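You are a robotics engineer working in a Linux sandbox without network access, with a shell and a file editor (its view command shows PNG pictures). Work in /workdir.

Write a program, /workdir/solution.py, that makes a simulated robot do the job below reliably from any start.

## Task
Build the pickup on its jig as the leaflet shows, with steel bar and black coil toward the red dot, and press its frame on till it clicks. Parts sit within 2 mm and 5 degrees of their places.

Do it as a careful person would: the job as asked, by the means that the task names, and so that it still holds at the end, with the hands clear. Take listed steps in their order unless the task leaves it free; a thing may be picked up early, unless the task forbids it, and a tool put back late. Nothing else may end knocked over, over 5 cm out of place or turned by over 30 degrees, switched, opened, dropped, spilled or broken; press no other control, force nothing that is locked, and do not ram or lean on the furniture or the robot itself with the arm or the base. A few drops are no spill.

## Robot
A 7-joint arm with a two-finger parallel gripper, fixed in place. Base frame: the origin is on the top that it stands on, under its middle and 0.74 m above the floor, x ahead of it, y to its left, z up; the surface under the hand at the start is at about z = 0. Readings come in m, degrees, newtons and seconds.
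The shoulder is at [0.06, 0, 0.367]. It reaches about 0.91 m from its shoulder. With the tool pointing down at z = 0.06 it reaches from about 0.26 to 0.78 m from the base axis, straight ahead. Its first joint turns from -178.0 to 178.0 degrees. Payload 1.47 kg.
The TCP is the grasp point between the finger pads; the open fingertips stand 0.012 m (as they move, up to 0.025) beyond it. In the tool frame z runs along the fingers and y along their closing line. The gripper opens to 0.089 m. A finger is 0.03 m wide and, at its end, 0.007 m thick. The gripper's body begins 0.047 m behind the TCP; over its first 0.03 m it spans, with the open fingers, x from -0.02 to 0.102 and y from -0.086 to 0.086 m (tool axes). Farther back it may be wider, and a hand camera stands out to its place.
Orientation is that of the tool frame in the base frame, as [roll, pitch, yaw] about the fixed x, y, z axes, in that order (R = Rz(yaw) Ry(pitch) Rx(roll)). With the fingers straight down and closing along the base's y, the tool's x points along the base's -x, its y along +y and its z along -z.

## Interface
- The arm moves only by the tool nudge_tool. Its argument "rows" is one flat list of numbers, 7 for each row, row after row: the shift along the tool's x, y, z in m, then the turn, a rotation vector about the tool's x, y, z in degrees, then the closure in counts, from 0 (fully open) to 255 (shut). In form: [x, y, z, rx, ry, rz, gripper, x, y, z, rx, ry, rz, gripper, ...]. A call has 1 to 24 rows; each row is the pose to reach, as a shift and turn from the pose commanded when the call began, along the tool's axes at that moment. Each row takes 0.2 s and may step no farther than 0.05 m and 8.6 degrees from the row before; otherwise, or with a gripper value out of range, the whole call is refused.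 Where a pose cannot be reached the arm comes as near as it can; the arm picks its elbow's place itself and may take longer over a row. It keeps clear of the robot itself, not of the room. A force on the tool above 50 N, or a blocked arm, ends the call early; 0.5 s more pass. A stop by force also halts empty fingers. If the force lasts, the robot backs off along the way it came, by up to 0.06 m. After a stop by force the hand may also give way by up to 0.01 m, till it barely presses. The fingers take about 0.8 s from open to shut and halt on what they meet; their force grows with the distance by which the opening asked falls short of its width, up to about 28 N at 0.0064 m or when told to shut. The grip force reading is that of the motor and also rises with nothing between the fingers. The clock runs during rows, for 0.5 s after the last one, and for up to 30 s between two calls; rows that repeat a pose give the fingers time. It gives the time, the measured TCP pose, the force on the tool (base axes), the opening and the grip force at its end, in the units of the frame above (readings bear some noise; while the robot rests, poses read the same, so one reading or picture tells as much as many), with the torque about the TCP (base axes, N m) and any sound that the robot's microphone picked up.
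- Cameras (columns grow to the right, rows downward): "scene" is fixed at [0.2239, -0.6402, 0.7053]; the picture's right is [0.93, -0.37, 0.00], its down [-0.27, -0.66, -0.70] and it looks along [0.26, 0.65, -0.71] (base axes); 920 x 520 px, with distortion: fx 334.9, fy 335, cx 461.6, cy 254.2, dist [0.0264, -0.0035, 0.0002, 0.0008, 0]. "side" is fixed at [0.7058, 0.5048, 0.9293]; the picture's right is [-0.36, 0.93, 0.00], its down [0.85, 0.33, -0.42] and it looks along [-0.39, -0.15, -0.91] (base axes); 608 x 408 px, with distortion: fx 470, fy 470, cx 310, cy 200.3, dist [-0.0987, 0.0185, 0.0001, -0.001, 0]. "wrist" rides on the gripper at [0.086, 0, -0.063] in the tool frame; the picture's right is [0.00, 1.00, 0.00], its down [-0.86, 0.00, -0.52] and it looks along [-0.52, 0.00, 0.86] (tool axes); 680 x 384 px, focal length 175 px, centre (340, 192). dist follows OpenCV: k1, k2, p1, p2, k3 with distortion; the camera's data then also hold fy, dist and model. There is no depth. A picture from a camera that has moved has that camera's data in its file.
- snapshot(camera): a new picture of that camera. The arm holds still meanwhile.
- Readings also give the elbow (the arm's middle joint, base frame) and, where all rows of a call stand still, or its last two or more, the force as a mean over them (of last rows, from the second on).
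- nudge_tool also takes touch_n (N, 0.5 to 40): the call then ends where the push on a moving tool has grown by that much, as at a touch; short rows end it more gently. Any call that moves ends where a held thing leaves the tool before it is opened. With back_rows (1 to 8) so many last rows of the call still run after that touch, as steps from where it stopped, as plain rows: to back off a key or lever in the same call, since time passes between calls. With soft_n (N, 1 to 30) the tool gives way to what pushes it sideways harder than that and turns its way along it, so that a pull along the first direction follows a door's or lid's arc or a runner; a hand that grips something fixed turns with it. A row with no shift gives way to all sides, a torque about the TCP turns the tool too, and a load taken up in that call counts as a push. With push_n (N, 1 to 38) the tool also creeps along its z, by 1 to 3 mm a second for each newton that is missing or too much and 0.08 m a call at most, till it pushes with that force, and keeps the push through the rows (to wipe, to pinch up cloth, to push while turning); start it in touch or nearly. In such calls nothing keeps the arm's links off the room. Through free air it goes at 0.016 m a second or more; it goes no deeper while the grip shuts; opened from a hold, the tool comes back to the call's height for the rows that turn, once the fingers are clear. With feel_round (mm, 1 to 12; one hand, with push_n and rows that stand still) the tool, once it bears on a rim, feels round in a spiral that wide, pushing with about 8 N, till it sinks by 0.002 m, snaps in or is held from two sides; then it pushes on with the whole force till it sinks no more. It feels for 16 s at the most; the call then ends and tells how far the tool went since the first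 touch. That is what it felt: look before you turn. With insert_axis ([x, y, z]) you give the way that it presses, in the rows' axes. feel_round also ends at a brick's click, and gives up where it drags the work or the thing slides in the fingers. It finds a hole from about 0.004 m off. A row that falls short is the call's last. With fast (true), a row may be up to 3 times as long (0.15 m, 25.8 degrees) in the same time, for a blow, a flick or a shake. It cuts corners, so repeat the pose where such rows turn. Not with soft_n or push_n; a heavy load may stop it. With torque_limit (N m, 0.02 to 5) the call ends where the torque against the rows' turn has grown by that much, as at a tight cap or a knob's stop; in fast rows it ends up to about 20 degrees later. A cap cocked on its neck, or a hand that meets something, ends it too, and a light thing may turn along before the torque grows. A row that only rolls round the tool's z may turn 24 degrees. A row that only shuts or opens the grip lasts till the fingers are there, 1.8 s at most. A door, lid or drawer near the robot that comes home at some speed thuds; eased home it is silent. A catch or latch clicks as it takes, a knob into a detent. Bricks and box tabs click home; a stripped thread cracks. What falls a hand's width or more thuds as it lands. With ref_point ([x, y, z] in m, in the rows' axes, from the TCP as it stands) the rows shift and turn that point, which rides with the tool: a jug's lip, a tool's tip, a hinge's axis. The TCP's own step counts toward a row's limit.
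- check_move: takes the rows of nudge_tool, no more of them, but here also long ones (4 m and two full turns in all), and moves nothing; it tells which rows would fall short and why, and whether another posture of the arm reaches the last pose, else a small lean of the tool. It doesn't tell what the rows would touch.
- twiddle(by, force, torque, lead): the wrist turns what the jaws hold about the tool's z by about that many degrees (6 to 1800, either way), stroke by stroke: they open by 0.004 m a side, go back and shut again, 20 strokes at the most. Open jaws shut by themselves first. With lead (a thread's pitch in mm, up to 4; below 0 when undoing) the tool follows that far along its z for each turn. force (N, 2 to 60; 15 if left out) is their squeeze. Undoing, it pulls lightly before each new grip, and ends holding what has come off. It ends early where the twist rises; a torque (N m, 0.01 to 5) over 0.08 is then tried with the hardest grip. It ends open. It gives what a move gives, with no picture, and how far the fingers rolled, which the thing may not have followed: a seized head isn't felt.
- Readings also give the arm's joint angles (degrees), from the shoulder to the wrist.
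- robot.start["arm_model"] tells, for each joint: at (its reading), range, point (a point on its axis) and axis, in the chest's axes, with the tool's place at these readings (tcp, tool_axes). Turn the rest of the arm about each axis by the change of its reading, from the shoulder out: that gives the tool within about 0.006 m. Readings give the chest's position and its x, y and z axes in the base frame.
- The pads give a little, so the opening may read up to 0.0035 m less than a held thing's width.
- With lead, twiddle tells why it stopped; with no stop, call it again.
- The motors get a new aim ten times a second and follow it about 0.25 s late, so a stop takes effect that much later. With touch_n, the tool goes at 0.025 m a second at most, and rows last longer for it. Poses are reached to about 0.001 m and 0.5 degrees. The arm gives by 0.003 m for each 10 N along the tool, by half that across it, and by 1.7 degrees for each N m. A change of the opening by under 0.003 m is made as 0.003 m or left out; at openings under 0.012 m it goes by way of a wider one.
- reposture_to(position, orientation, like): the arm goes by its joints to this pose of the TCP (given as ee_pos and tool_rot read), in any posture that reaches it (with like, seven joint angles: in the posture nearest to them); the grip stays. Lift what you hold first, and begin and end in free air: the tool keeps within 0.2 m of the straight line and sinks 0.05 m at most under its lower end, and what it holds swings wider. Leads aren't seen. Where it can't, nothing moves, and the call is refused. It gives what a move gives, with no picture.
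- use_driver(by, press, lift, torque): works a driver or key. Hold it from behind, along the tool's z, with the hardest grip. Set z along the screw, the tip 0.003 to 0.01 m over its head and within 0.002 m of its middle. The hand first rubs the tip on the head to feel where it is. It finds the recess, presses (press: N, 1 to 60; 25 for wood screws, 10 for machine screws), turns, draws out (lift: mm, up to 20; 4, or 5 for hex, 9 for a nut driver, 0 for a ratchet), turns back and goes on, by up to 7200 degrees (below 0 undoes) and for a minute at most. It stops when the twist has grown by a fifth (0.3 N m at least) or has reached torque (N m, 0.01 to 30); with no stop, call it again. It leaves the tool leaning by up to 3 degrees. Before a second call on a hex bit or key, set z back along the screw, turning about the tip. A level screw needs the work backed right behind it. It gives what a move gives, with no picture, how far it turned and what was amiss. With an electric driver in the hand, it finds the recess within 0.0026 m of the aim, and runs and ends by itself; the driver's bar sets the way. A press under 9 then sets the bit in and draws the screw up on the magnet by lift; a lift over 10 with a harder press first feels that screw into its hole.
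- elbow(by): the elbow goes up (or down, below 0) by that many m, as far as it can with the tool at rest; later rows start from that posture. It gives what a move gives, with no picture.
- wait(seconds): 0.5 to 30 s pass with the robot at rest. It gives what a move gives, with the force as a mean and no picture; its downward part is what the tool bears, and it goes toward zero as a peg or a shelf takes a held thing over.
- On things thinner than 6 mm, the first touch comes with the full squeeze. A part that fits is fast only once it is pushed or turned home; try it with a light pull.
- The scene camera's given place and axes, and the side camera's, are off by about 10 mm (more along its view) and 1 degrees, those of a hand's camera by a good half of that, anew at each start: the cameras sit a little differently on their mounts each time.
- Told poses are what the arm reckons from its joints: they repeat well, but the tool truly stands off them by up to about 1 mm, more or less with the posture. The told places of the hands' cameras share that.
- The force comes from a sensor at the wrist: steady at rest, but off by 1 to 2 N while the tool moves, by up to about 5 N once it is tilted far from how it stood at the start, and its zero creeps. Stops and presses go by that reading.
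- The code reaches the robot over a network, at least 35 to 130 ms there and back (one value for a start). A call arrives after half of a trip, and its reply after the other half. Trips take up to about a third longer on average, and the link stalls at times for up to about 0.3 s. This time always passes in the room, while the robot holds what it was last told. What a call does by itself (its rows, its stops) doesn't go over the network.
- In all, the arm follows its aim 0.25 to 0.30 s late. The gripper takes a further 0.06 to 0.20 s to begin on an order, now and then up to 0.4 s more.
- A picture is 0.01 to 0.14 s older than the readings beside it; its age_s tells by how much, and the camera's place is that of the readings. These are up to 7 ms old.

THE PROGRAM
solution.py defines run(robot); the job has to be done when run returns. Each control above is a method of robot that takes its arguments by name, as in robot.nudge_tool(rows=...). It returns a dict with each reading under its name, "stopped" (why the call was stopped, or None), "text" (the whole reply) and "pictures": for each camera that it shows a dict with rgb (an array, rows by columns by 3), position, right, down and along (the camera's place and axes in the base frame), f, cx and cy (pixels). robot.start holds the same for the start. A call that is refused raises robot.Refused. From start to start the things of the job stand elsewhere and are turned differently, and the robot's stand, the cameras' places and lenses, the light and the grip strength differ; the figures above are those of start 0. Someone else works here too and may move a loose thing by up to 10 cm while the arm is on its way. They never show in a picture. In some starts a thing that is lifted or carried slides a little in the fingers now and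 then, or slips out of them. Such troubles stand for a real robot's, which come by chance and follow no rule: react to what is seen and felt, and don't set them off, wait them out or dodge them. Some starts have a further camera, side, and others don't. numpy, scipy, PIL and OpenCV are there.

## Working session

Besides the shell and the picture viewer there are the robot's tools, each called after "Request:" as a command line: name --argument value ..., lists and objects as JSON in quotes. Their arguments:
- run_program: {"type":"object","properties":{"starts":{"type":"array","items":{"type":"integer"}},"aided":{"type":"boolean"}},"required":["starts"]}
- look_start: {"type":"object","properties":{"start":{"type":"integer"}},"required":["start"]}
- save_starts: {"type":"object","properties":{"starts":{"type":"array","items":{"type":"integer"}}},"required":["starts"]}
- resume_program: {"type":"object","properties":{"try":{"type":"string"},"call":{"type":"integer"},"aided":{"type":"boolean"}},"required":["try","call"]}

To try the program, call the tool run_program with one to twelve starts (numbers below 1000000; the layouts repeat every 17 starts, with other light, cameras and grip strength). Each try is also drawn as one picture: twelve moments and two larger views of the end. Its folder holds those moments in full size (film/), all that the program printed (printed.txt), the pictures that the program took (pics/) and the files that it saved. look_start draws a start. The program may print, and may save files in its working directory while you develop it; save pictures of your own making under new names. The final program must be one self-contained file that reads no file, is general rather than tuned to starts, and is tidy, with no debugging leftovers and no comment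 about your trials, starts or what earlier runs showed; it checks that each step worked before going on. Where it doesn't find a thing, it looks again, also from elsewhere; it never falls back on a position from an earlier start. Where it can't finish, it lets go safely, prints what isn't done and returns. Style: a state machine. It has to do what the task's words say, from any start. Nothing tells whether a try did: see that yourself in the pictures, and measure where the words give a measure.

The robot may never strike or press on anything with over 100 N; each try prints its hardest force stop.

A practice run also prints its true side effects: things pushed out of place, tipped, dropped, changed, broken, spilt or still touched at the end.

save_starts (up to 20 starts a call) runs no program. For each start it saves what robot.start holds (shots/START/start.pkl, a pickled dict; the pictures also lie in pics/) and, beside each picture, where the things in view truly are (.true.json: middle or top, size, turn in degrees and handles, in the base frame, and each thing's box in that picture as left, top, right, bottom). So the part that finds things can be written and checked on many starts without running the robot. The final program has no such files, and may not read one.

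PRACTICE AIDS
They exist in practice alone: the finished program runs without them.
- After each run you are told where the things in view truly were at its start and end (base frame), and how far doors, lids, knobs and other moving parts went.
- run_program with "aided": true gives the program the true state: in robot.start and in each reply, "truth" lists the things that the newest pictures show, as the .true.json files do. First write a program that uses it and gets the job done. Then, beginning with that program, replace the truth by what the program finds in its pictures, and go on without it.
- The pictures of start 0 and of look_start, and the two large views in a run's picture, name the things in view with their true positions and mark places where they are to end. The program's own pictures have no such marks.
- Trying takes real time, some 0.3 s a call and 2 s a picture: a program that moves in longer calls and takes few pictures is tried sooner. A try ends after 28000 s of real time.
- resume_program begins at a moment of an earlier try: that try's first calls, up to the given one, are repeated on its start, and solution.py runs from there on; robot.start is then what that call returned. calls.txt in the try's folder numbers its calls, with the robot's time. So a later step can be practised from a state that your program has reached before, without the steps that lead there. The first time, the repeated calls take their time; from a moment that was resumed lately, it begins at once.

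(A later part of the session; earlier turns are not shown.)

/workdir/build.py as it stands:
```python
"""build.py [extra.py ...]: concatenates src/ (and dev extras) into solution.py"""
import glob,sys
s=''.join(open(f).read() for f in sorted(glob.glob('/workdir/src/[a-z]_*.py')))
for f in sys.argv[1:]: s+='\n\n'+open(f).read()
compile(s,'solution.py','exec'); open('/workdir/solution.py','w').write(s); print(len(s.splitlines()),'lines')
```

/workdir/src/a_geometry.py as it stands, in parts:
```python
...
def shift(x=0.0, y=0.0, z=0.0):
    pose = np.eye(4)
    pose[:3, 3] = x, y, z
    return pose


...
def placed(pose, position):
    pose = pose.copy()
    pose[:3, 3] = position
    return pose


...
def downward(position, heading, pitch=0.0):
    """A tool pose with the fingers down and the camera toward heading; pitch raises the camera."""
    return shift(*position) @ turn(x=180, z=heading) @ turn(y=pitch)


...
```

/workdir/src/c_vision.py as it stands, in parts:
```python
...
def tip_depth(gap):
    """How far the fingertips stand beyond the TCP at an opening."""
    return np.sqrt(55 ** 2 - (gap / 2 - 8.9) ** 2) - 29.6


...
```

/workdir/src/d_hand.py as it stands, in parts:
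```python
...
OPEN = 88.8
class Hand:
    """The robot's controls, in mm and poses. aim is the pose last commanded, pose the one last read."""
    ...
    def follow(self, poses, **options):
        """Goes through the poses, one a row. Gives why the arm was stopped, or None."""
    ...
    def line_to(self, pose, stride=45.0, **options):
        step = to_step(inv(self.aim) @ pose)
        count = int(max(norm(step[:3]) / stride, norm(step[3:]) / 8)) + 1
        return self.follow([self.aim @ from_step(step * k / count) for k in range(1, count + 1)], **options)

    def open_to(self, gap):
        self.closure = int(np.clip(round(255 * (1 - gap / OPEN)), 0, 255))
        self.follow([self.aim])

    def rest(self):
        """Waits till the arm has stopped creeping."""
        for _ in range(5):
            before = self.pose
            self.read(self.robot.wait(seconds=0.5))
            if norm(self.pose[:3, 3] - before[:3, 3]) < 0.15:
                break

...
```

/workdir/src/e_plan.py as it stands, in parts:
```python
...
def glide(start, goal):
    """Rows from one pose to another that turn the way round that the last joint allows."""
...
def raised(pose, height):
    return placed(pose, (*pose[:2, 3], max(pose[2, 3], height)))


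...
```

```bash
cd /workdir && cat exp/mech.py dev.py
```

```text
import pickle
np.set_printoptions(precision=2,suppress=True,linewidth=170)
TN={BASEPLATE:'brass baseplate',MAGNET:'bar magnet',FRAME:'nickel pickup frame',FACE_PLATE:'walnut face plate',SPACER:'maple spacer',BLACK_COIL:'black coil',KEEPER:'steel keeper bar',CREAM_COIL:'cream coil'}
def p6(T): return np.r_[T[:3,3],Rotation.from_matrix(T[:3,:3]).as_euler('xyz',degrees=True)]
N=[0]
def look(h,tag):
    v=h.look(); N[0]+=1; v.name=f'{N[0]:03d}_{tag}'; return v
def dump(v,*bodies):
    pickle.dump(dict(rgb=v.rgb,told=v.told,tool=v.tool,mount=v.mount,gap=v.gap,f=v.focal,c=v.middle,bodies=[(b.shape.edges,b.shape.boxes.__dict__,b.shape.size,b.pose,b.held) for b in bodies]),open(v.name.replace(' ','')+'.pkl','wb'))
def run(robot):
    h=Hand(robot); h.line_to(raised(h.aim,370)); h.unwind(downward((380,0,420),0,25))
    r=robot.snapshot(camera='wrist'); T={t['name']:t for t in robot.start['truth']+r['truth']}
    tp=T['walnut face plate']; J=shift(*np.multiply(tp['centre'][:2],1000))@turn(z=tp['yaw'])@shift(-170,90)
    L=dict(centre=[.431,.4],yaw=-2); leaf=Boxes.spanning((-215,215,0,60,0,300)).at(shift(*np.multiply(L['centre'][:2],1000))@turn(z=L['yaw'])@shift(0,-97)@turn(x=-27))
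    b=Bench(J,leaf)
    def go(p,gap=None):
        rows=b.route(h.aim,p,h.gap); assert rows is not None; s=h.follow(rows)
        if s: raise KeyError(s)
    b.jig.slack=(10,10,0,0,0,3); V=[look(h,'out')]; ms=(6,6,6,.7,.7,.7)
    for k,(hd,off,z) in enumerate([(0,30,200),(100,50,130),(20,30,85),(-100,50,85)]):
        hd+=bearing_of(J); go(downward(J[:3,3]+(off-86)*turn(z=hd)[:3,0]+[0,0,z],hd)); V.append(look(h,'cal'))
        print(adjust([b.jig],V,reaches=(8,6,4,3,2,1.5,1.2),mount_slack=ms),end=''); h.mount=V[0].mount
    print(h.mount[:3,3]-View.MOUNT[:3,3]); b.jig.slack=(0,)*6
    h.open_to(30); p=b.frame@downward((52,0,30+tip_depth(30)),0); p=b.frame@downward((56,0,30+tip_depth(30)),0); go(p)
    s=h.line_to(shift(z=-14)@p,stride=1,touch_n=2); h.rest(); print('touch',s,h.pose[2,3]-tip_depth(h.gap)-20,h.force); h.line_to(raised(h.aim,105)); h.open_to(OPEN)
    for part in STEPS:
        t=T[TN[part]]; b.loose[part]=Body(part.shape,shift(t['centre'][0]*1000,t['centre'][1]*1000,t['foot_top_z'][0]*1000)@turn(z=t['yaw']),(3,3,1,2,2,3))
    def settle(goal):
        for _ in range(3):
            h.rest(); e=goal@inv(h.pose); d=goal[:3,3]-h.pose[:3,3]
            if norm(d[:2])<.25 and abs(to_step(e)[5])<.2: break
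            h.follow([placed(e@h.aim,h.aim[:3,3]+d)])
    def step(part):
      for rep in range(3):
        body=b.loose[part]; V=[]; body.slack=(3,3,1,2,2,3)
        for k in range(2):
            go(next(viewpoints(b,body.centre,V,h.aim,h.gap))); V.append(look(h,part.name))
        s=adjust([body],V,b.bodies(part)); print(part.name,s,p6(inv(b.frame)@body.pose))
        q=p6(inv(b.frame)@body.pose); lv=min((0,6,16),key=lambda z:abs(z-q[2])); body.pose=b.frame@shift(q[0],q[1],lv)@turn(z=q[5])
        tr=plan_transfer(b,part); g=tr.grip
        h.open_to(g.opening); go(backed_off(body.pose,g,HOVER)); v=look(h,'hover'); V.append(v); body.slack=(1,1,0,0,0,1)
        s=adjust([body],V,b.bodies(part),reaches=(2,1.5,1.2)); dump(v,body); pose=v.told@inv(v.tool)@body.pose
        st=h.line_to(pose@g.tool,stride=5,touch_n=4); h.rest(); inhand=inv(h.pose)@pose; f0=h.force
        h.open_to(0); print('  grip',tr.spot is None,g.width,g.play,'stop',st,'gap',round(h.gap,1),'F',f0,h.force,'g',p6(g.tool),'exp',p6(inhand))
        h.line_to(shift(z=15)@h.aim,stride=5)
        if tr.spot is None: break
        tool=tr.spot@g.tool; go(shift(z=6)@tool); st=h.line_to(shift(z=-3)@tool,stride=1.5,touch_n=2); h.rest(); print('  down',str(st)[:20],h.pose[2,3]-tool[2,3],h.force)
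        h.open_to(g.opening); body.pose=tr.spot; h.line_to(shift(z=30)@h.aim,stride=10); h.open_to(OPEN)
      held=Body(part.shape,inhand,(1,1,.5,1,1,1),True); del b.loose[part]
      go(shift(z=part.entry)@b.seat_of(part)@inv(held.pose))
      v=look(h,'align'); bodies=[held,b.jig]+([b.stack] if b.stack else [])
      s=adjust(bodies,[v],b.bodies()[1:],reaches=(3,2,1.5,1.2)); dump(v,*bodies)
      print('  held',s,to_step(inv(inhand)@held.pose),'view',to_step(inv(v.told)@v.tool))
      goal=v.told@inv(v.tool)@b.seat_of(part)@inv(held.pose)
      settle(shift(z=part.entry-1)@goal)
      st=h.line_to(shift(z=-part.entry-2)@h.aim,stride=1.5,touch_n=8,soft_n=1.5); f=h.force; tx=h.reply['text']; h.rest(); print('  insert',str(st)[:40],[l for l in tx.split('\n') if 'ound' in l or 'click' in l],h.pose[:3,3]-goal[:3,3],f,h.force,h.reply['wrist_torque'])
      h.open_to(g.width+6); h.line_to(shift(z=35)@h.aim,stride=10); h.open_to(OPEN); v=look(h,'seated')
      me=Body(part.shape,b.seat_of(part),(1,1,1,1,1,1)); s=adjust([me,b.jig],[v],b.bodies()[1:],reaches=(3,2,1.5,1.2)); dump(v,me)
      t={t['name']:t for t in h.reply['truth']}[TN[part]]
      print('  seated',s,to_step(inv(b.seat_of(part))@me.pose),'truth',t['centre'],t['yaw'],t['tilt'],t['foot_top_z'])
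      b.built.append(part); b.stack=Body(stack_shape(b.built),b.stack.pose if b.stack else me.pose,(.2,.2,.1,.1,.1,.2))
    for part in STEPS:
        for k in range(3):
            try: step(part); break
            except KeyError as e:
                h.open_to(OPEN); h.line_to(raised(h.aim,160)); v=look(h,'lost'); dump(v)
                t={t['name']:t for t in h.reply['truth']}[TN[part]]; print('LOST',str(e)[:50],h.pose[:3,3],t)
                b.loose[part]=Body(part.shape,shift(t['centre'][0]*1000,t['centre'][1]*1000,t['foot_top_z'][0]*1000)@turn(z=t['yaw']),(3,3,1,2,2,3))
    h.open_to(31); p=b.stack.pose@downward((0,0,36+tip_depth(31)),0); go(p)
    st=h.line_to(shift(z=-8)@p,stride=1,touch_n=3); print('press touch',st,h.pose[2,3]-tip_depth(31),h.force)
    for f in (10,20,30,38):
        h.follow([h.aim]*5,push_n=f); h.aim=h.pose; print(f,h.pose[2,3]-tip_depth(31),h.force,[l for l in h.reply['text'].split('\n') if 'ound' in l or 'click' in l],[k for k in h.reply if 'ound' in k])
    h.line_to(raised(h.aim,105)); h.open_to(OPEN); dump(look(h,'end'))
"""dev helpers: load the sources as one namespace, load recorded views"""
import glob,pickle,os,sys
for _f in sorted(glob.glob('/workdir/src/[a-z]_*.py')): exec(compile(open(_f).read(),_f,'exec'))
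np.set_printoptions(precision=2,suppress=True,linewidth=170)
NAMES=dict(baseplate='brass baseplate',magnet='bar magnet',frame='nickel pickup frame',plate='walnut face plate',spacer='maple spacer',black='black coil',keeper='steel keeper bar',cream='cream coil')
DS=sorted(glob.glob('/workdir/runs/00[789]_*'),key=lambda d:int(d.split('start')[1])%17)
def cam_pose(p):
    T=np.eye(4); T[:3,:3]=Rotation.from_matrix(np.array([p['right'],p['down'],p['along']]).T).as_matrix(); T[:3,3]=np.array(p['position'])*1000; return T
def load(f,mount=None):
    d=pickle.load(open(f,'rb')); p=d['pic']
    v=View(p,cam_pose(p)@inv(View.MOUNT),View.MOUNT if mount is None else mount,d['read'].get('finger_gap',0.0888)*1000); v.name=f.split('/')[-1][:-4]; v.read=d['read']; return v
def zoom(v,c,half=50,n=440,pts=(),name=None):
    C=v.camera; a=np.array(c)-C[:3,3]; d=norm(a); a/=d
    r=unit(C[:3,0]-a*(a@C[:3,0])); dn=np.cross(a,r)
    U,V=np.meshgrid(np.linspace(-half,half,n),np.linspace(-half,half,n))
    im=sample(v.rgb,v.project(C[:3,3]+a*d+U[...,None]*r+V[...,None]*dn),cv2.INTER_CUBIC)[...,::-1].copy()
    for P,col in zip(pts,[(255,0,255),(255,255,0),(0,255,0),(0,0,255)]*4):
        Q=P-C[:3,3]; q=(np.c_[Q@r,Q@dn]/(Q@a)[:,None]*d+half)/(2*half)*(n-1)
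        for x in q:
            if abs(x).max()<5000: cv2.circle(im,(int(x[0]*16),int(x[1]*16)),14,col,-1,cv2.LINE_AA,4)
    cv2.putText(im,name or getattr(v,'name',''),(5,15),0,0.5,(0,255,255),1)
    return im
def vis(v,b,others=()): return apply(v.pose_of(b),v.visible_edges(b,[b,*others])[:,0])
def sheet(ims,cols,name='/workdir/v/a.png'):
    ims=list(ims)
    while len(ims)%cols: ims.append(ims[0]*0)
    cv2.imwrite(name,np.vstack([np.hstack(ims[i:i+cols]) for i in range(0,len(ims),cols)]))
def ortho(v,T,z,x0,x1,y0,y1,S=10):
    X,Y=np.meshgrid(np.arange(x0,x1,1/S),np.arange(y1,y0,-1/S))
    return sample(v.rgb,v.project(apply(T,np.stack([X,Y,0*X+z],-1))),cv2.INTER_CUBIC)[...,::-1].copy()
def eul(T): return Rotation.from_matrix(T[:3,:3]).as_euler('xyz',degrees=True)
def p6(T): return np.r_[T[:3,3],eul(T)]
def parfit(fn,par,cases,free=None,reaches=(3,2,1.5,1.2,1.2,1.2)):
    """cases: (body,views,others). alternates pose fit and parameter fit"""
    par=dict(par); free=free or list(par)
    for reach in reaches:
        sh=fn(**par); H=np.eye(len(free))/4; g=np.zeros(len(free)); D=[]
        for k in free:
            e=fn(**{**par,k:par[k]+1e-4}).edges
            if len(e)!=len(sh.edges): e=2*sh.edges-fn(**{**par,k:par[k]-1e-4}).edges
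            D.append((e[:,0]-sh.edges[:,0])/1e-4)
        tagged=Shape(sh.size,sh.edges,sh.boxes); res=[]
        for b,V,others in cases:
            b.shape=sh
            if any(b.slack): adjust([b,*others],V,reaches=(reach,reach))
            for v in V:
                pose=v.pose_of(b); E=sh.edges
                sight=unit(apply(inv(pose),v.camera[:3,3])-E[:,0])
                P=apply(pose,E[:,0]); ok=((E[:,2:]@sight[...,None]).max((1,2))>0.12)&v.shows(P,[b,*others])
                if not ok.any(): continue
                P=P[ok]; n,off,c=v.find_edges(P,E[ok,1]@pose[:3,:3].T,reach)
                Jm=np.array([((v.project(P+1e-3*d[ok]@pose[:3,:3].T)-v.project(P))*n).sum(1)/1e-3 for d in D]).T
                w=np.clip((c-3)/14,0,1)/(1+(4*off/reach)**2)/.16
                H+=Jm.T@(Jm*w[:,None]); g+=Jm.T@(w*off); res.append(off[c>8])
        for k,x in zip(free,np.linalg.solve(H,g)): par[k]+=x
    print({k:round(float(par[k]),2) for k in free},'mad',np.median(np.abs(np.concatenate(res))).round(3))
    return par
def loadd(f):
    d=pickle.load(open(f,'rb')); v=View(dict(rgb=d['rgb'],f=d['f'],cx=d['c'][0],cy=d['c'][1]),d['told'],d['mount'],d['gap']); v.tool=d['tool']; v.name=f.split('/')[-1][:-4]
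    v.bodies=[Body(Shape(s,e,Boxes(**b)),p,held=h) for e,b,s,p,h in d['bodies']]; return v
def show(files,half=60,n=440,cols=4):
    ims=[]
    for f in files:
        v=loadd(f); c=apply(v.pose_of(v.bodies[0]),(0,0,3))
        ims.append(zoom(v,c,half,n,[vis(v,b,v.bodies) for b in v.bodies]))
    sheet(ims,cols)
```

```bash
cd /workdir && ls runs/014_start37 runs/014_start37/film; tail -22 runs/014_start37/calls.txt | cut -c1-260; tail -12 runs/014_start37/printed.txt
```

```text
runs/014_start37:
008_hover.pkl
009_align.pkl
010_seated.pkl
013_hover.pkl
014_align.pkl
015_seated.pkl
018_hover.pkl
021_hover.pkl
022_align.pkl
023_seated.pkl
026_hover.pkl
027_align.pkl
028_seated.pkl
031_hover.pkl
034_hover.pkl
035_align.pkl
036_seated.pkl
039_hover.pkl
042_hover.pkl
043_align.pkl
044_seated.pkl
047_hover.pkl
048_align.pkl
049_seated.pkl
052_hover.pkl
053_align.pkl
054_seated.pkl
055_end.pkl
calls.txt
film
film.png
pics
printed.txt
solution.py

runs/014_start37/film:
00_0s.png
01_22s.png
02_56s.png
03_80s.png
04_104s.png
05_129s.png
06_181s.png
07_226s.png
08_282s.png
09_353s.png
10_484s.png
11_538s.png
387 508.5 s nudge_tool
388 509.5 s wait
389 510.6 s wait
390 511.4 s nudge_tool
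391 515.8 s nudge_tool
392 516.8 s wait
393 518.0 s nudge_tool
394 519.4 s nudge_tool
395 520.8 s nudge_tool
396 521.9 s wait
397 522.0 s snapshot
398 523.6 s nudge_tool
399 524.5 s nudge_tool
400 526.2 s nudge_tool
401 527.8 s nudge_tool
402 530.0 s nudge_tool
403 532.1 s nudge_tool
404 533.7 s nudge_tool
405 535.0 s nudge_tool
406 536.4 s nudge_tool
407 537.5 s wait
408 537.6 s snapshot
  insert None [] [ 0.67  0.24 -0.44] [-1.   0.1  6.6] [-0.9  0.   6.7] [-0.05, -0.06, 0.0]
  seated [0.81 0.87] [ 0.61 -0.24 -0.3  -0.7  -0.5  -0.08] truth [0.451, 0.098, 0.054] 0.0 0 [0.052, 0.056]
frame [0.99] [-127.71 -174.65    0.36    0.01    0.   -121.89]
  grip True 42 4.0 stop None gap 42.0 F [0.3 0.  0.2] [0.2 0.1 0.4] g [  0.     0.    36.05 180.     0.     0.  ] exp [   0.3     0.55   36.29 -179.81   -0.08   -0.03]
  held [0.8  0.92 0.67] [-0.24  0.36  0.64 -0.07  0.05  0.45] view [ 0.2  -0.25 -0.25  0.03 -0.06 -0.02]
  insert stopped in row 19: the force on the tool [] [-0.64 -0.25  2.7 ] [ 0.  -0.3  0.7] [ 0.2 -0.2  0.3] [0.01, 0.06, -0.01]
  seated [0.75 0.95] [ 0.31 -0.12  1.54  0.41 -1.94 -0.8 ] truth [0.45, 0.098, 0.047] 179.0 1 [0.034, 0.06]
press touch stopped in row 6: the force on the tool changed by as much as was asked; the commanded pose now lies on the row's line, as far along as the tool got 59.59743595764023 [0.4 0.1 1. ]
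10 59.19743595764024 [-1.8 -0.2 10.2] [] []
20 57.79743595764023 [-1.1  0.  16.2] [] []
30 57.79743595764023 [-4.7  1.  25.8] [] []
38 55.697435957640224 [-10.    2.3  38.8] [] []
```

```bash
cd /workdir && cat > exp/press.py <<'EOF'
import pickle
np.set_printoptions(precision=2,suppress=True,linewidth=170)
def run(robot):
    h=Hand(robot); print(list(robot.start.keys())); print(h.pose)
    T={t['name']:t for t in robot.start['truth']}; print(T['nickel pickup frame']); print(T.get('brass baseplate'))
    h.line_to(placed(h.aim,(h.aim[0,3],h.aim[1,3],130))); 
    c=np.array(T['nickel pickup frame']['centre'])*1000
    p=downward((c[0],c[1],66+tip_depth(31)),0)
    h.open_to(31); h.follow(glide(h.aim,raised(p,110))); h.line_to(p); h.rest(); print(h.gap,h.pose[:3,3])
    def rep(tag):
        r=robot.snapshot(camera='side') if 0 else robot.snapshot(camera='wrist'); t={t['name']:t for t in r['truth']}.get('nickel pickup frame')
        print(tag,round(h.pose[2,3]-tip_depth(h.gap),2),h.pose[:2,3],h.force,h.reply['wrist_torque'],t and (t['centre'],t['foot_top_z'],t['tilt']))
    st=h.line_to(shift(z=-8)@p,stride=1,touch_n=3); print(h.reply['text']); rep('touch')
    for k in range(7):
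        s=h.line_to(shift(z=-2)@h.aim,stride=1); print(s,[ (k,v) for k,v in h.reply.items() if k not in ('text','truth','pictures') and isinstance(v,str)], h.reply['text'][-200:] if 'ound' in h.reply['text'] else ''); rep(k)
        if s: break
    print(h.reply['text'])
    h.line_to(raised(h.aim,105)); h.open_to(OPEN); rep('end')
EOF
python3 build.py exp/press.py
```

```text
821 lines
```

Request:
resume_program --try "014_start37" --call 397 --aided true

```text
start 37: the program ran to its end; ended at 543 s after 25 calls; force stops 0; side effects: none; picture: runs/015_start37/film.png
truly, at the start (base frame, m): brass baseplate middle [0.466, -0.089, 0.014], turned 49.0 degrees; bar magnet middle [0.538, -0.009, 0.003], turned 174.0 degrees; steel keeper bar middle [0.433, 0.223, 0.003], turned 154.0 degrees; maple spacer middle [0.675, -0.044, 0.003], turned -89.0 degrees; black coil middle [0.698, 0.05, 0.007], turned 139.0 degrees; cream coil middle [0.585, 0.243, 0.006], turned -19.0 degrees; walnut face plate middle [0.62, 0.007, 0.018], turned 0.0 degrees; nickel pickup frame middle [0.323, -0.078, 0.012], turned -122.0 degrees
truly, at the end (base frame, m): brass baseplate middle [0.449, 0.098, 0.039], turned 0.0 degrees; bar magnet middle [0.449, 0.098, 0.039], turned -180.0 degrees; steel keeper bar middle [0.45, 0.089, 0.039], turned 180.0 degrees; maple spacer middle [0.449, 0.107, 0.038], turned -180.0 degrees; black coil middle [0.449, 0.088, 0.049], turned -1.0 degrees; cream coil middle [0.449, 0.107, 0.047], turned 0.0 degrees; walnut face plate middle [0.449, 0.098, 0.054], turned 0.0 degrees; nickel pickup frame middle [0.449, 0.098, 0.046], turned -180.0 degrees; leaflet middle [0.431, 0.4, 0.133], turned -2.0 degrees
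'taken', 'truth', 'pictures', 'arm_model']
[[  1.    -0.02  -0.01 450.2 ]
 [ -0.02  -1.    -0.    97.8 ]
 [ -0.01   0.    -1.   106.4 ]
 [  0.     0.     0.     1.  ]]
{'name': 'nickel pickup frame', 'centre': [0.45, 0.098, 0.047], 'size': [0.073, 0.042, 0.024], 'yaw': 179.0, 'tilt': 1, 'foot_top_z': [0.034, 0.06]}
{'name': 'brass baseplate', 'centre': [0.449, 0.098, 0.039], 'size': [0.087, 0.042, 0.027], 'yaw': 0.0, 'tilt': 0, 'foot_top_z': [0.025, 0.052]}
31.3 [449.9  98.2  91.2]
t: 530.7
ee_pos: [0.4508, 0.0983, 0.0849]
tool_rot: [-180.0, 0.0, 0.3]
contact_force: [0.2, 0.1, 1.2]
wrist_torque: [-0.03, 0.04, -0.01]
finger_gap: 0.0313
gripper_force: 0.7
joint angles: [29.6, 18.7, -13.5, 142.4, 12.8, 19.9, 4.4]
elbow: [0.1902, 0.0601, 0.628]
joints allow a turn about the tool's z of: [210.0, -240.0]
chest position: [-0.0002, 0.0001, 0.3671]
chest axes: [[1.0, 0.0, 0.0], [0.0, 1.0, 0.0], [0.0, 0.0, 1.0]]
stopped in row 9: the force on the tool changed by as much as was asked; the commanded pose now lies on the row's line, as far along as the tool got
touch 59.92 [450.8  98.3] [0.2 0.1 1.2] [-0.03, 0.04, -0.01] ([0.45, 0.098, 0.047], [0.034, 0.06], 1)
None [] 
0 59.62 [450.9  98.3] [-0.1  0.1  4.9] [-0.07, 0.11, -0.01] ([0.45, 0.098, 0.047], [0.034, 0.06], 1)
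None [] 
1 59.43 [450.9  98.2] [-0.9 -0.2 10. ] [-0.11, 0.19, 0.0] ([0.45, 0.098, 0.047], [0.034, 0.06], 1)
None [] 
2 59.03 [450.9  98. ] [-2.1 -0.4 12.5] [-0.12, 0.21, 0.01] ([0.45, 0.098, 0.047], [0.034, 0.06], 1)
None [('heard', 'snap')] 
3 57.61 [451.7  97.5] [-3.4 -2.5 16. ] [-0.12, 0.21, 0.04] ([0.45, 0.098, 0.045], [0.033, 0.058], 0)
None [] 
4 57.36 [452.   97.8] [-2.5 -2.6 18.6] [-0.15, 0.2, 0.04] ([0.45, 0.098, 0.045], [0.033, 0.058], 0)
None [] 
5 57.07 [452.5  97.7] [-3.3 -2.5 21.4] [-0.2, 0.18, 0.04] ([0.451, 0.098, 0.045], [0.033, 0.058], 0)
None [] 
6 56.97 [452.6  97.9] [-6.4 -3.  28.5] [-0.31, 0.35, 0.02] ([0.451, 0.098, 0.045], [0.033, 0.058], 0)
t: 540.3
ee_pos: [0.4526, 0.0979, 0.0821]
tool_rot: [-180.0, -0.2, -0.1]
contact_force: [-6.4, -3.0, 28.5]
wrist_torque: [-0.31, 0.35, 0.02]
finger_gap: 0.0287
gripper_force: 3.7
joint angles: [29.3, 19.4, -13.3, 142.1, 13.2, 19.3, 4.4]
elbow: [0.1931, 0.0611, 0.626]
joints allow a turn about the tool's z of: [210.0, -240.0]
chest position: [-0.0003, 0.0001, 0.3671]
chest axes: [[1.0, 0.0, 0.0004], [0.0, 1.0, 0.0001], [-0.0004, -0.0001, 1.0]]
end 92.25 [449.9  98.5] [ 0.1 -0.1  0.3] [0.02, 0.02, 0.0] ([0.449, 0.098, 0.046], [0.034, 0.058], 0)
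```

```bash
cd /workdir && cat > exp/press.py <<'EOF'
import pickle
np.set_printoptions(precision=2,suppress=True,linewidth=170)
def run(robot):
    h=Hand(robot); h.closure=255; print(list(robot.start.keys())); print(h.pose[:3,3],h.gap)
    def rep(tag):
        r=robot.snapshot(camera='wrist'); T={t['name']:t for t in r['truth']}; t=T.get('nickel pickup frame')
        print(tag,h.reply.get('heard'),round(h.pose[2,3]-tip_depth(h.gap),2),h.pose[:2,3],round(h.gap,1),h.force,h.reply['wrist_torque'],t and (t['centre'],t['foot_top_z'],t['tilt']))
    for k in range(8):
        s=h.line_to(shift(z=-2)@h.aim,stride=1); rep(k)
        if s or h.reply.get('heard'): print(h.reply['text'][-300:]); break
    h.line_to(shift(z=-2)@h.aim,stride=1); rep('more')
    h.follow([h.pose]); rep('relax')
    h.line_to(shift(z=2)@h.aim,stride=1); rep('pull')
    h.open_to(50); rep('open')
    h.line_to(raised(h.aim,105)); h.open_to(OPEN); rep('end')
    r=robot.snapshot(camera='wrist'); print([(t['name'],t['centre'],t['foot_top_z'],t['tilt']) for t in r['truth']])
EOF
python3 build.py exp/press.py
```

```text
819 lines
```

Request:
resume_program --try "014_start37" --call 392 --aided true

```text
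start 37: the program ran to its end; ended at 533 s after 28 calls; force stops 0; side effects: none; picture: runs/016_start37/film.png
truly, at the start (base frame, m): brass baseplate middle [0.466, -0.089, 0.014], turned 49.0 degrees; bar magnet middle [0.538, -0.009, 0.003], turned 174.0 degrees; steel keeper bar middle [0.433, 0.223, 0.003], turned 154.0 degrees; maple spacer middle [0.675, -0.044, 0.003], turned -89.0 degrees; black coil middle [0.698, 0.05, 0.007], turned 139.0 degrees; cream coil middle [0.585, 0.243, 0.006], turned -19.0 degrees; walnut face plate middle [0.62, 0.007, 0.018], turned 0.0 degrees; nickel pickup frame middle [0.323, -0.078, 0.012], turned -122.0 degrees
truly, at the end (base frame, m): brass baseplate middle [0.45, 0.098, 0.039], turned 0.0 degrees; bar magnet middle [0.45, 0.098, 0.039], turned -180.0 degrees; steel keeper bar middle [0.451, 0.088, 0.039], turned 180.0 degrees; maple spacer middle [0.45, 0.107, 0.038], turned 180.0 degrees; black coil middle [0.451, 0.088, 0.049], turned -1.0 degrees; cream coil middle [0.45, 0.107, 0.047], turned 0.0 degrees; walnut face plate middle [0.451, 0.098, 0.054], turned -1.0 degrees; nickel pickup frame middle [0.451, 0.098, 0.047], turned 179.0 degrees; leaflet middle [0.431, 0.4, 0.133], turned -2.0 degrees
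['stopped', 'text', 't', 'ee_pos', 'tool_rot', 'contact_force', 'mean force', 'wrist_torque', 'finger_gap', 'gripper_force', 'joint angles', 'elbow', 'chest position', 'chest axes', 'truth', 'pictures', 'arm_model']
[450.2  97.9  71.5] 42.0
0 None 47.35 [450.3  98. ] 42.0 [-1.9 -0.1  5.6] [-0.12, 0.15, -0.03] ([0.45, 0.098, 0.047], [0.035, 0.06], 1)
1 None 47.35 [450.5  98.1] 42.0 [-4.1 -0.4 11.2] [-0.21, 0.26, -0.04] ([0.45, 0.098, 0.047], [0.034, 0.06], 1)
2 None 47.15 [450.6  98.1] 42.0 [-6.1 -0.7 16. ] [-0.27, 0.32, -0.06] ([0.45, 0.098, 0.047], [0.034, 0.06], 1)
3 None 46.95 [450.8  98.2] 42.0 [-7.6 -1.3 19.7] [-0.18, 0.37, -0.05] ([0.45, 0.098, 0.047], [0.034, 0.06], 1)
4 None 46.65 [450.9  98.2] 42.0 [-7.8 -1.8 23.3] [-0.15, 0.27, -0.01] ([0.45, 0.098, 0.047], [0.034, 0.06], 2)
5 None 45.65 [451.7  97.5] 42.0 [-8.4 -2.8 25.6] [-0.07, 0.2, 0.13] ([0.451, 0.098, 0.047], [0.033, 0.06], 2)
6 None 43.85 [452.4  97.7] 42.0 [-8.  -3.4 26.3] [-0.09, 0.25, 0.15] ([0.451, 0.098, 0.047], [0.033, 0.06], 2)
7 None 42.85 [452.4  97.5] 42.0 [-7.6 -3.4 26.7] [-0.01, 0.17, 0.16] ([0.451, 0.098, 0.047], [0.033, 0.06], 2)
more None 40.25 [453.3  97.6] 42.0 [-7.7 -3.2 26.4] [-0.05, 0.14, 0.18] ([0.451, 0.098, 0.047], [0.033, 0.06], 2)
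relax None 40.95 [453.3  97.3] 42.0 [-1.3 -0.1  2.7] [0.02, 0.0, 0.0] ([0.451, 0.098, 0.047], [0.034, 0.06], 2)
pull None 42.25 [453.4  97.3] 42.0 [ 0.1  0.2 -0.1] [-0.01, 0.03, 0.0] ([0.451, 0.098, 0.048], [0.035, 0.062], 2)
open None 43.29 [453.5  97.3] 49.9 [0.1 0.  0.2] [0.0, 0.02, -0.01] ([0.451, 0.098, 0.047], [0.035, 0.06], 1)
end None 92.45 [453.   97.3] 88.7 [0.4 0.  0.2] [0.0, 0.06, -0.01] ([0.451, 0.098, 0.047], [0.035, 0.06], 1)
[('brass baseplate', [0.45, 0.098, 0.039], [0.025, 0.052], 0), ('bar magnet', [0.45, 0.098, 0.039], [0.035, 0.042], 0), ('steel keeper bar', [0.451, 0.088, 0.039], [0.036, 0.042], 0), ('maple spacer', [0.45, 0.107, 0.038], [0.035, 0.042], 1), ('black coil', [0.451, 0.088, 0.049], [0.042, 0.056], 0), ('cream coil', [0.45, 0.107, 0.047], [0.041, 0.053], 1), ('walnut face plate', [0.451, 0.098, 0.054], [0.052, 0.056], 1), ('nickel pickup frame', [0.451, 0.098, 0.047], [0.035, 0.06], 1), ('leaflet', [0.431, 0.4, 0.133], [0.0, 0.265], 0)]
```

```bash
cd /workdir && cat > exp/press.py <<'EOF'
import pickle
np.set_printoptions(precision=2,suppress=True,linewidth=170)
PLAN=[(-22,dict(soft_n=1.5),20),(22,dict(soft_n=1.5),30)]
def run(robot):
    h=Hand(robot); h.line_to(placed(h.aim,(h.aim[0,3],h.aim[1,3],130))); G=33
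    h.open_to(G)
    def rep(tag):
        r=robot.snapshot(camera='wrist'); t={t['name']:t for t in r['truth']}.get('nickel pickup frame')
        print(tag,h.reply.get('heard'),round(h.pose[2,3]-tip_depth(h.gap),2),h.pose[:2,3],round(h.gap,1),h.force,h.reply['wrist_torque'],t and (t['centre'],t['foot_top_z'],t['tilt']))
    for dx,opt,top in PLAN:
        p=downward((450+dx,98,66+tip_depth(G)),0)
        h.follow(glide(h.aim,raised(p,100))); h.line_to(p); h.rest()
        st=h.line_to(shift(z=-12)@p,stride=1,touch_n=3); rep('touch')
        for k in range(9):
            s=h.line_to(shift(z=-2)@h.aim,stride=1,**opt); rep(k)
            if s or h.force[2]>top: break
        h.line_to(raised(h.aim,100)); rep('up')
EOF
python3 build.py exp/press.py
```

```text
820 lines
```

Request:
resume_program --try "014_start37" --call 397 --aided true

```text
start 37: the program ran to its end; ended at 557 s after 46 calls; force stops 0; side effects: none; picture: runs/017_start37/film.png
truly, at the start (base frame, m): brass baseplate middle [0.466, -0.089, 0.014], turned 49.0 degrees; bar magnet middle [0.538, -0.009, 0.003], turned 174.0 degrees; steel keeper bar middle [0.433, 0.223, 0.003], turned 154.0 degrees; maple spacer middle [0.675, -0.044, 0.003], turned -89.0 degrees; black coil middle [0.698, 0.05, 0.007], turned 139.0 degrees; cream coil middle [0.585, 0.243, 0.006], turned -19.0 degrees; walnut face plate middle [0.62, 0.007, 0.018], turned 0.0 degrees; nickel pickup frame middle [0.323, -0.078, 0.012], turned -122.0 degrees
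truly, at the end (base frame, m): brass baseplate middle [0.45, 0.097, 0.039], turned 0.0 degrees; black coil middle [0.451, 0.088, 0.049], turned -1.0 degrees; walnut face plate middle [0.45, 0.098, 0.054], turned 0.0 degrees; nickel pickup frame middle [0.45, 0.097, 0.047], turned 180.0 degrees; leaflet middle [0.431, 0.4, 0.133], turned -2.0 degrees
touch None 60.01 [428.3  98. ] 32.8 [0.3 0.2 0.9] [-0.01, 0.06, -0.02] ([0.45, 0.098, 0.047], [0.035, 0.06], 1)
0 None 59.81 [428.3  98.1] 32.8 [-1.3 -0.1  5.6] [-0.1, 0.13, -0.02] ([0.45, 0.098, 0.047], [0.035, 0.06], 1)
1 None 59.53 [428.5  97.9] 33.1 [-3.1 -2.  11.2] [-0.2, 0.18, 0.0] ([0.45, 0.098, 0.047], [0.035, 0.06], 1)
2 None 59.47 [428.8  97.5] 33.6 [-3.2 -0.4 13.1] [-0.21, 0.19, -0.02] ([0.45, 0.098, 0.047], [0.035, 0.06], 1)
3 None 59.39 [428.9  97.6] 33.9 [-2.  -0.3 16.2] [-0.12, 0.15, 0.01] ([0.45, 0.098, 0.047], [0.035, 0.06], 1)
4 None 58.53 [429.7  97.4] 29.9 [-1.5 -2.7 20.6] [-0.32, 0.18, -0.02] ([0.451, 0.098, 0.047], [0.034, 0.06], 2)
up None 74.77 [425.1  96.9] 33.6 [ 0.  -0.1  0.3] [0.03, 0.0, 0.0] ([0.45, 0.097, 0.047], [0.035, 0.059], 0)
touch None 59.27 [472.5  98.3] 33.6 [0.1 0.1 1.1] [0.0, 0.01, 0.0] ([0.451, 0.098, 0.047], [0.035, 0.059], 0)
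0 None 58.97 [472.5  98.2] 33.6 [0.  0.  4.3] [0.01, 0.02, 0.0] ([0.451, 0.098, 0.047], [0.035, 0.059], 0)
1 None 58.57 [472.8  98.2] 33.6 [-1.2 -0.3  8.5] [-0.02, 0.12, 0.0] ([0.451, 0.098, 0.047], [0.034, 0.059], 1)
2 None 58.77 [472.7  98.2] 33.6 [-1.1 -0.1  6.9] [-0.02, 0.09, 0.0] ([0.451, 0.097, 0.047], [0.034, 0.059], 1)
3 None 58.87 [472.5  98. ] 33.6 [-0.5  0.1  6.3] [-0.02, 0.06, 0.0] ([0.451, 0.097, 0.047], [0.034, 0.059], 0)
4 None 58.87 [472.6  98.1] 33.6 [-0.5 -0.1  6.3] [0.01, 0.04, -0.01] ([0.451, 0.097, 0.047], [0.034, 0.059], 0)
5 None 58.97 [472.3  98.2] 33.6 [-0.3 -0.1  6.4] [0.0, 0.1, -0.01] ([0.451, 0.098, 0.047], [0.034, 0.059], 0)
6 None 58.97 [472.3  98.1] 33.6 [-0.3  0.   6.3] [0.0, 0.09, 0.0] ([0.451, 0.098, 0.047], [0.034, 0.059], 0)
7 None 59.07 [471.9  97.9] 33.6 [0.5 0.1 4.4] [0.01, 0.04, -0.01] ([0.45, 0.097, 0.047], [0.034, 0.059], 0)
8 None 58.97 [471.9  98.2] 33.6 [-0.4 -0.2  6.5] [0.01, 0.07, 0.0] ([0.45, 0.098, 0.047], [0.034, 0.059], 0)
up None 89.37 [469.4  97.3] 33.6 [ 0.   0.1 -0.2] [-0.01, 0.01, -0.01] ([0.45, 0.097, 0.047], [0.035, 0.059], 0)
```

```bash
cd /workdir && cat > exp/press.py <<'EOF'
import pickle
np.set_printoptions(precision=2,suppress=True,linewidth=170)
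def run(robot):
    h=Hand(robot); h.closure=255
    def rep(tag):
        r=robot.snapshot(camera='wrist'); T={t['name']:t for t in r['truth']}; t=T.get('nickel pickup frame')
        print(tag,h.reply.get('heard'),round(h.pose[2,3]-tip_depth(h.gap),2),h.pose[:2,3],round(h.gap,1),h.force,h.reply['wrist_torque'],t and (t['centre'],t['foot_top_z'],t['tilt']))
    a=h.aim; h.follow([a]*2,push_n=4); rep('load')
    for d in [(1.2,0),(0,1.2),(-1.2,0),(0,-1.2),(0,0)]:
        h.follow([shift(*d)@a]*3,push_n=4); rep(d)
    for k in range(8):
        s=h.line_to(shift(*(0.15*h.force[:2]),-2)@h.aim,stride=1); rep(k)
        if s or h.reply.get('heard'): print(h.reply['text'][-100:]); break
    h.follow([h.aim]*3,push_n=2); h.aim=h.pose; rep('relax')
    h.line_to(shift(z=2)@h.aim,stride=1); rep('pull')
    h.line_to(shift(z=-2)@h.aim,stride=1); rep('pull')
    h.open_to(50); rep('open')
    h.line_to(raised(h.aim,105)); h.open_to(OPEN); rep('end')
EOF
python3 build.py exp/press.py
```

```text
821 lines
```

Request:
resume_program --try "014_start37" --call 392 --aided true

```text
start 37: the program ran to its end; ended at 536 s after 31 calls; force stops 0; side effects: none; picture: runs/018_start37/film.png
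truly, at the start (base frame, m): brass baseplate middle [0.466, -0.089, 0.014], turned 49.0 degrees; bar magnet middle [0.538, -0.009, 0.003], turned 174.0 degrees; steel keeper bar middle [0.433, 0.223, 0.003], turned 154.0 degrees; maple spacer middle [0.675, -0.044, 0.003], turned -89.0 degrees; black coil middle [0.698, 0.05, 0.007], turned 139.0 degrees; cream coil middle [0.585, 0.243, 0.006], turned -19.0 degrees; walnut face plate middle [0.62, 0.007, 0.018], turned 0.0 degrees; nickel pickup frame middle [0.323, -0.078, 0.012], turned -122.0 degrees
truly, at the end (base frame, m): brass baseplate middle [0.449, 0.098, 0.039], turned 0.0 degrees; black coil middle [0.45, 0.088, 0.049], turned -1.0 degrees; walnut face plate middle [0.449, 0.098, 0.054], turned -1.0 degrees; nickel pickup frame middle [0.449, 0.098, 0.046], turned 179.0 degrees; leaflet middle [0.431, 0.4, 0.133], turned -2.0 degrees
load None 47.35 [450.3  98. ] 42.0 [-1.8 -0.1  5.5] [-0.12, 0.14, -0.02] ([0.45, 0.098, 0.047], [0.035, 0.06], 1)
(1.2, 0) None 47.35 [451.3  98.1] 42.0 [-1.6 -0.7  3.3] [-0.1, 0.1, -0.03] ([0.451, 0.098, 0.047], [0.035, 0.06], 1)
(0, 1.2) None 47.35 [451.2  98.1] 42.0 [-0.2 -1.4  4.6] [-0.12, 0.06, 0.0] ([0.451, 0.098, 0.047], [0.035, 0.06], 1)
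(-1.2, 0) None 47.55 [450.2  97.8] 42.0 [ 0.3 -0.2  5. ] [-0.08, 0.0, -0.01] ([0.45, 0.098, 0.047], [0.035, 0.06], 1)
(0, -1.2) None 47.25 [450.4  97.3] 42.0 [-0.6  0.5  2.9] [-0.01, 0.05, -0.01] ([0.45, 0.098, 0.047], [0.035, 0.06], 1)
(0, 0) None 47.25 [450.4  97.4] 42.0 [-0.3 -0.3  3.5] [-0.03, 0.07, 0.02] ([0.45, 0.098, 0.047], [0.035, 0.06], 1)
0 None 47.25 [450.5  97.5] 42.0 [-2.5 -0.7  9.1] [-0.12, 0.17, 0.01] ([0.45, 0.098, 0.047], [0.034, 0.06], 1)
1 None 47.25 [450.7  97.5] 42.0 [-3.  -0.2 13.3] [-0.23, 0.27, -0.05] ([0.45, 0.098, 0.047], [0.034, 0.06], 1)
2 None 46.85 [450.7  97.9] 42.0 [-4.8 -1.  18.3] [-0.21, 0.3, 0.0] ([0.45, 0.098, 0.047], [0.034, 0.06], 1)
3 snap 44.95 [450.8  97.3] 42.0 [-2.8 -1.9 16.9] [-0.06, 0.05, 0.07] ([0.45, 0.098, 0.045], [0.033, 0.058], 0)
1, 0.3671]
chest axes: [[1.0, 0.0, 0.0003], [0.0, 1.0, 0.0001], [-0.0003, -0.0001, 1.0]]
heard: snap
relax None 45.05 [450.   97.4] 42.0 [ 2.3 -1.2  2. ] [-0.03, -0.1, 0.02] ([0.449, 0.097, 0.046], [0.033, 0.058], 0)
pull None 45.35 [450.   97.5] 42.0 [ 4.3 -0.9 -2.3] [-0.05, -0.11, 0.02] ([0.449, 0.098, 0.046], [0.034, 0.058], 0)
pull None 45.05 [450.   97.5] 42.0 [ 2.6 -1.4  1.4] [-0.03, -0.1, 0.06] ([0.449, 0.098, 0.046], [0.033, 0.058], 0)
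open None 45.69 [448.7  97.8] 49.9 [0.  0.  0.2] [0.01, 0.01, 0.0] ([0.449, 0.098, 0.046], [0.034, 0.058], 0)
end None 91.85 [449.5  97.3] 88.7 [ 0.2 -0.3  0. ] [0.06, 0.04, -0.01] ([0.449, 0.098, 0.046], [0.034, 0.058], 0)
```

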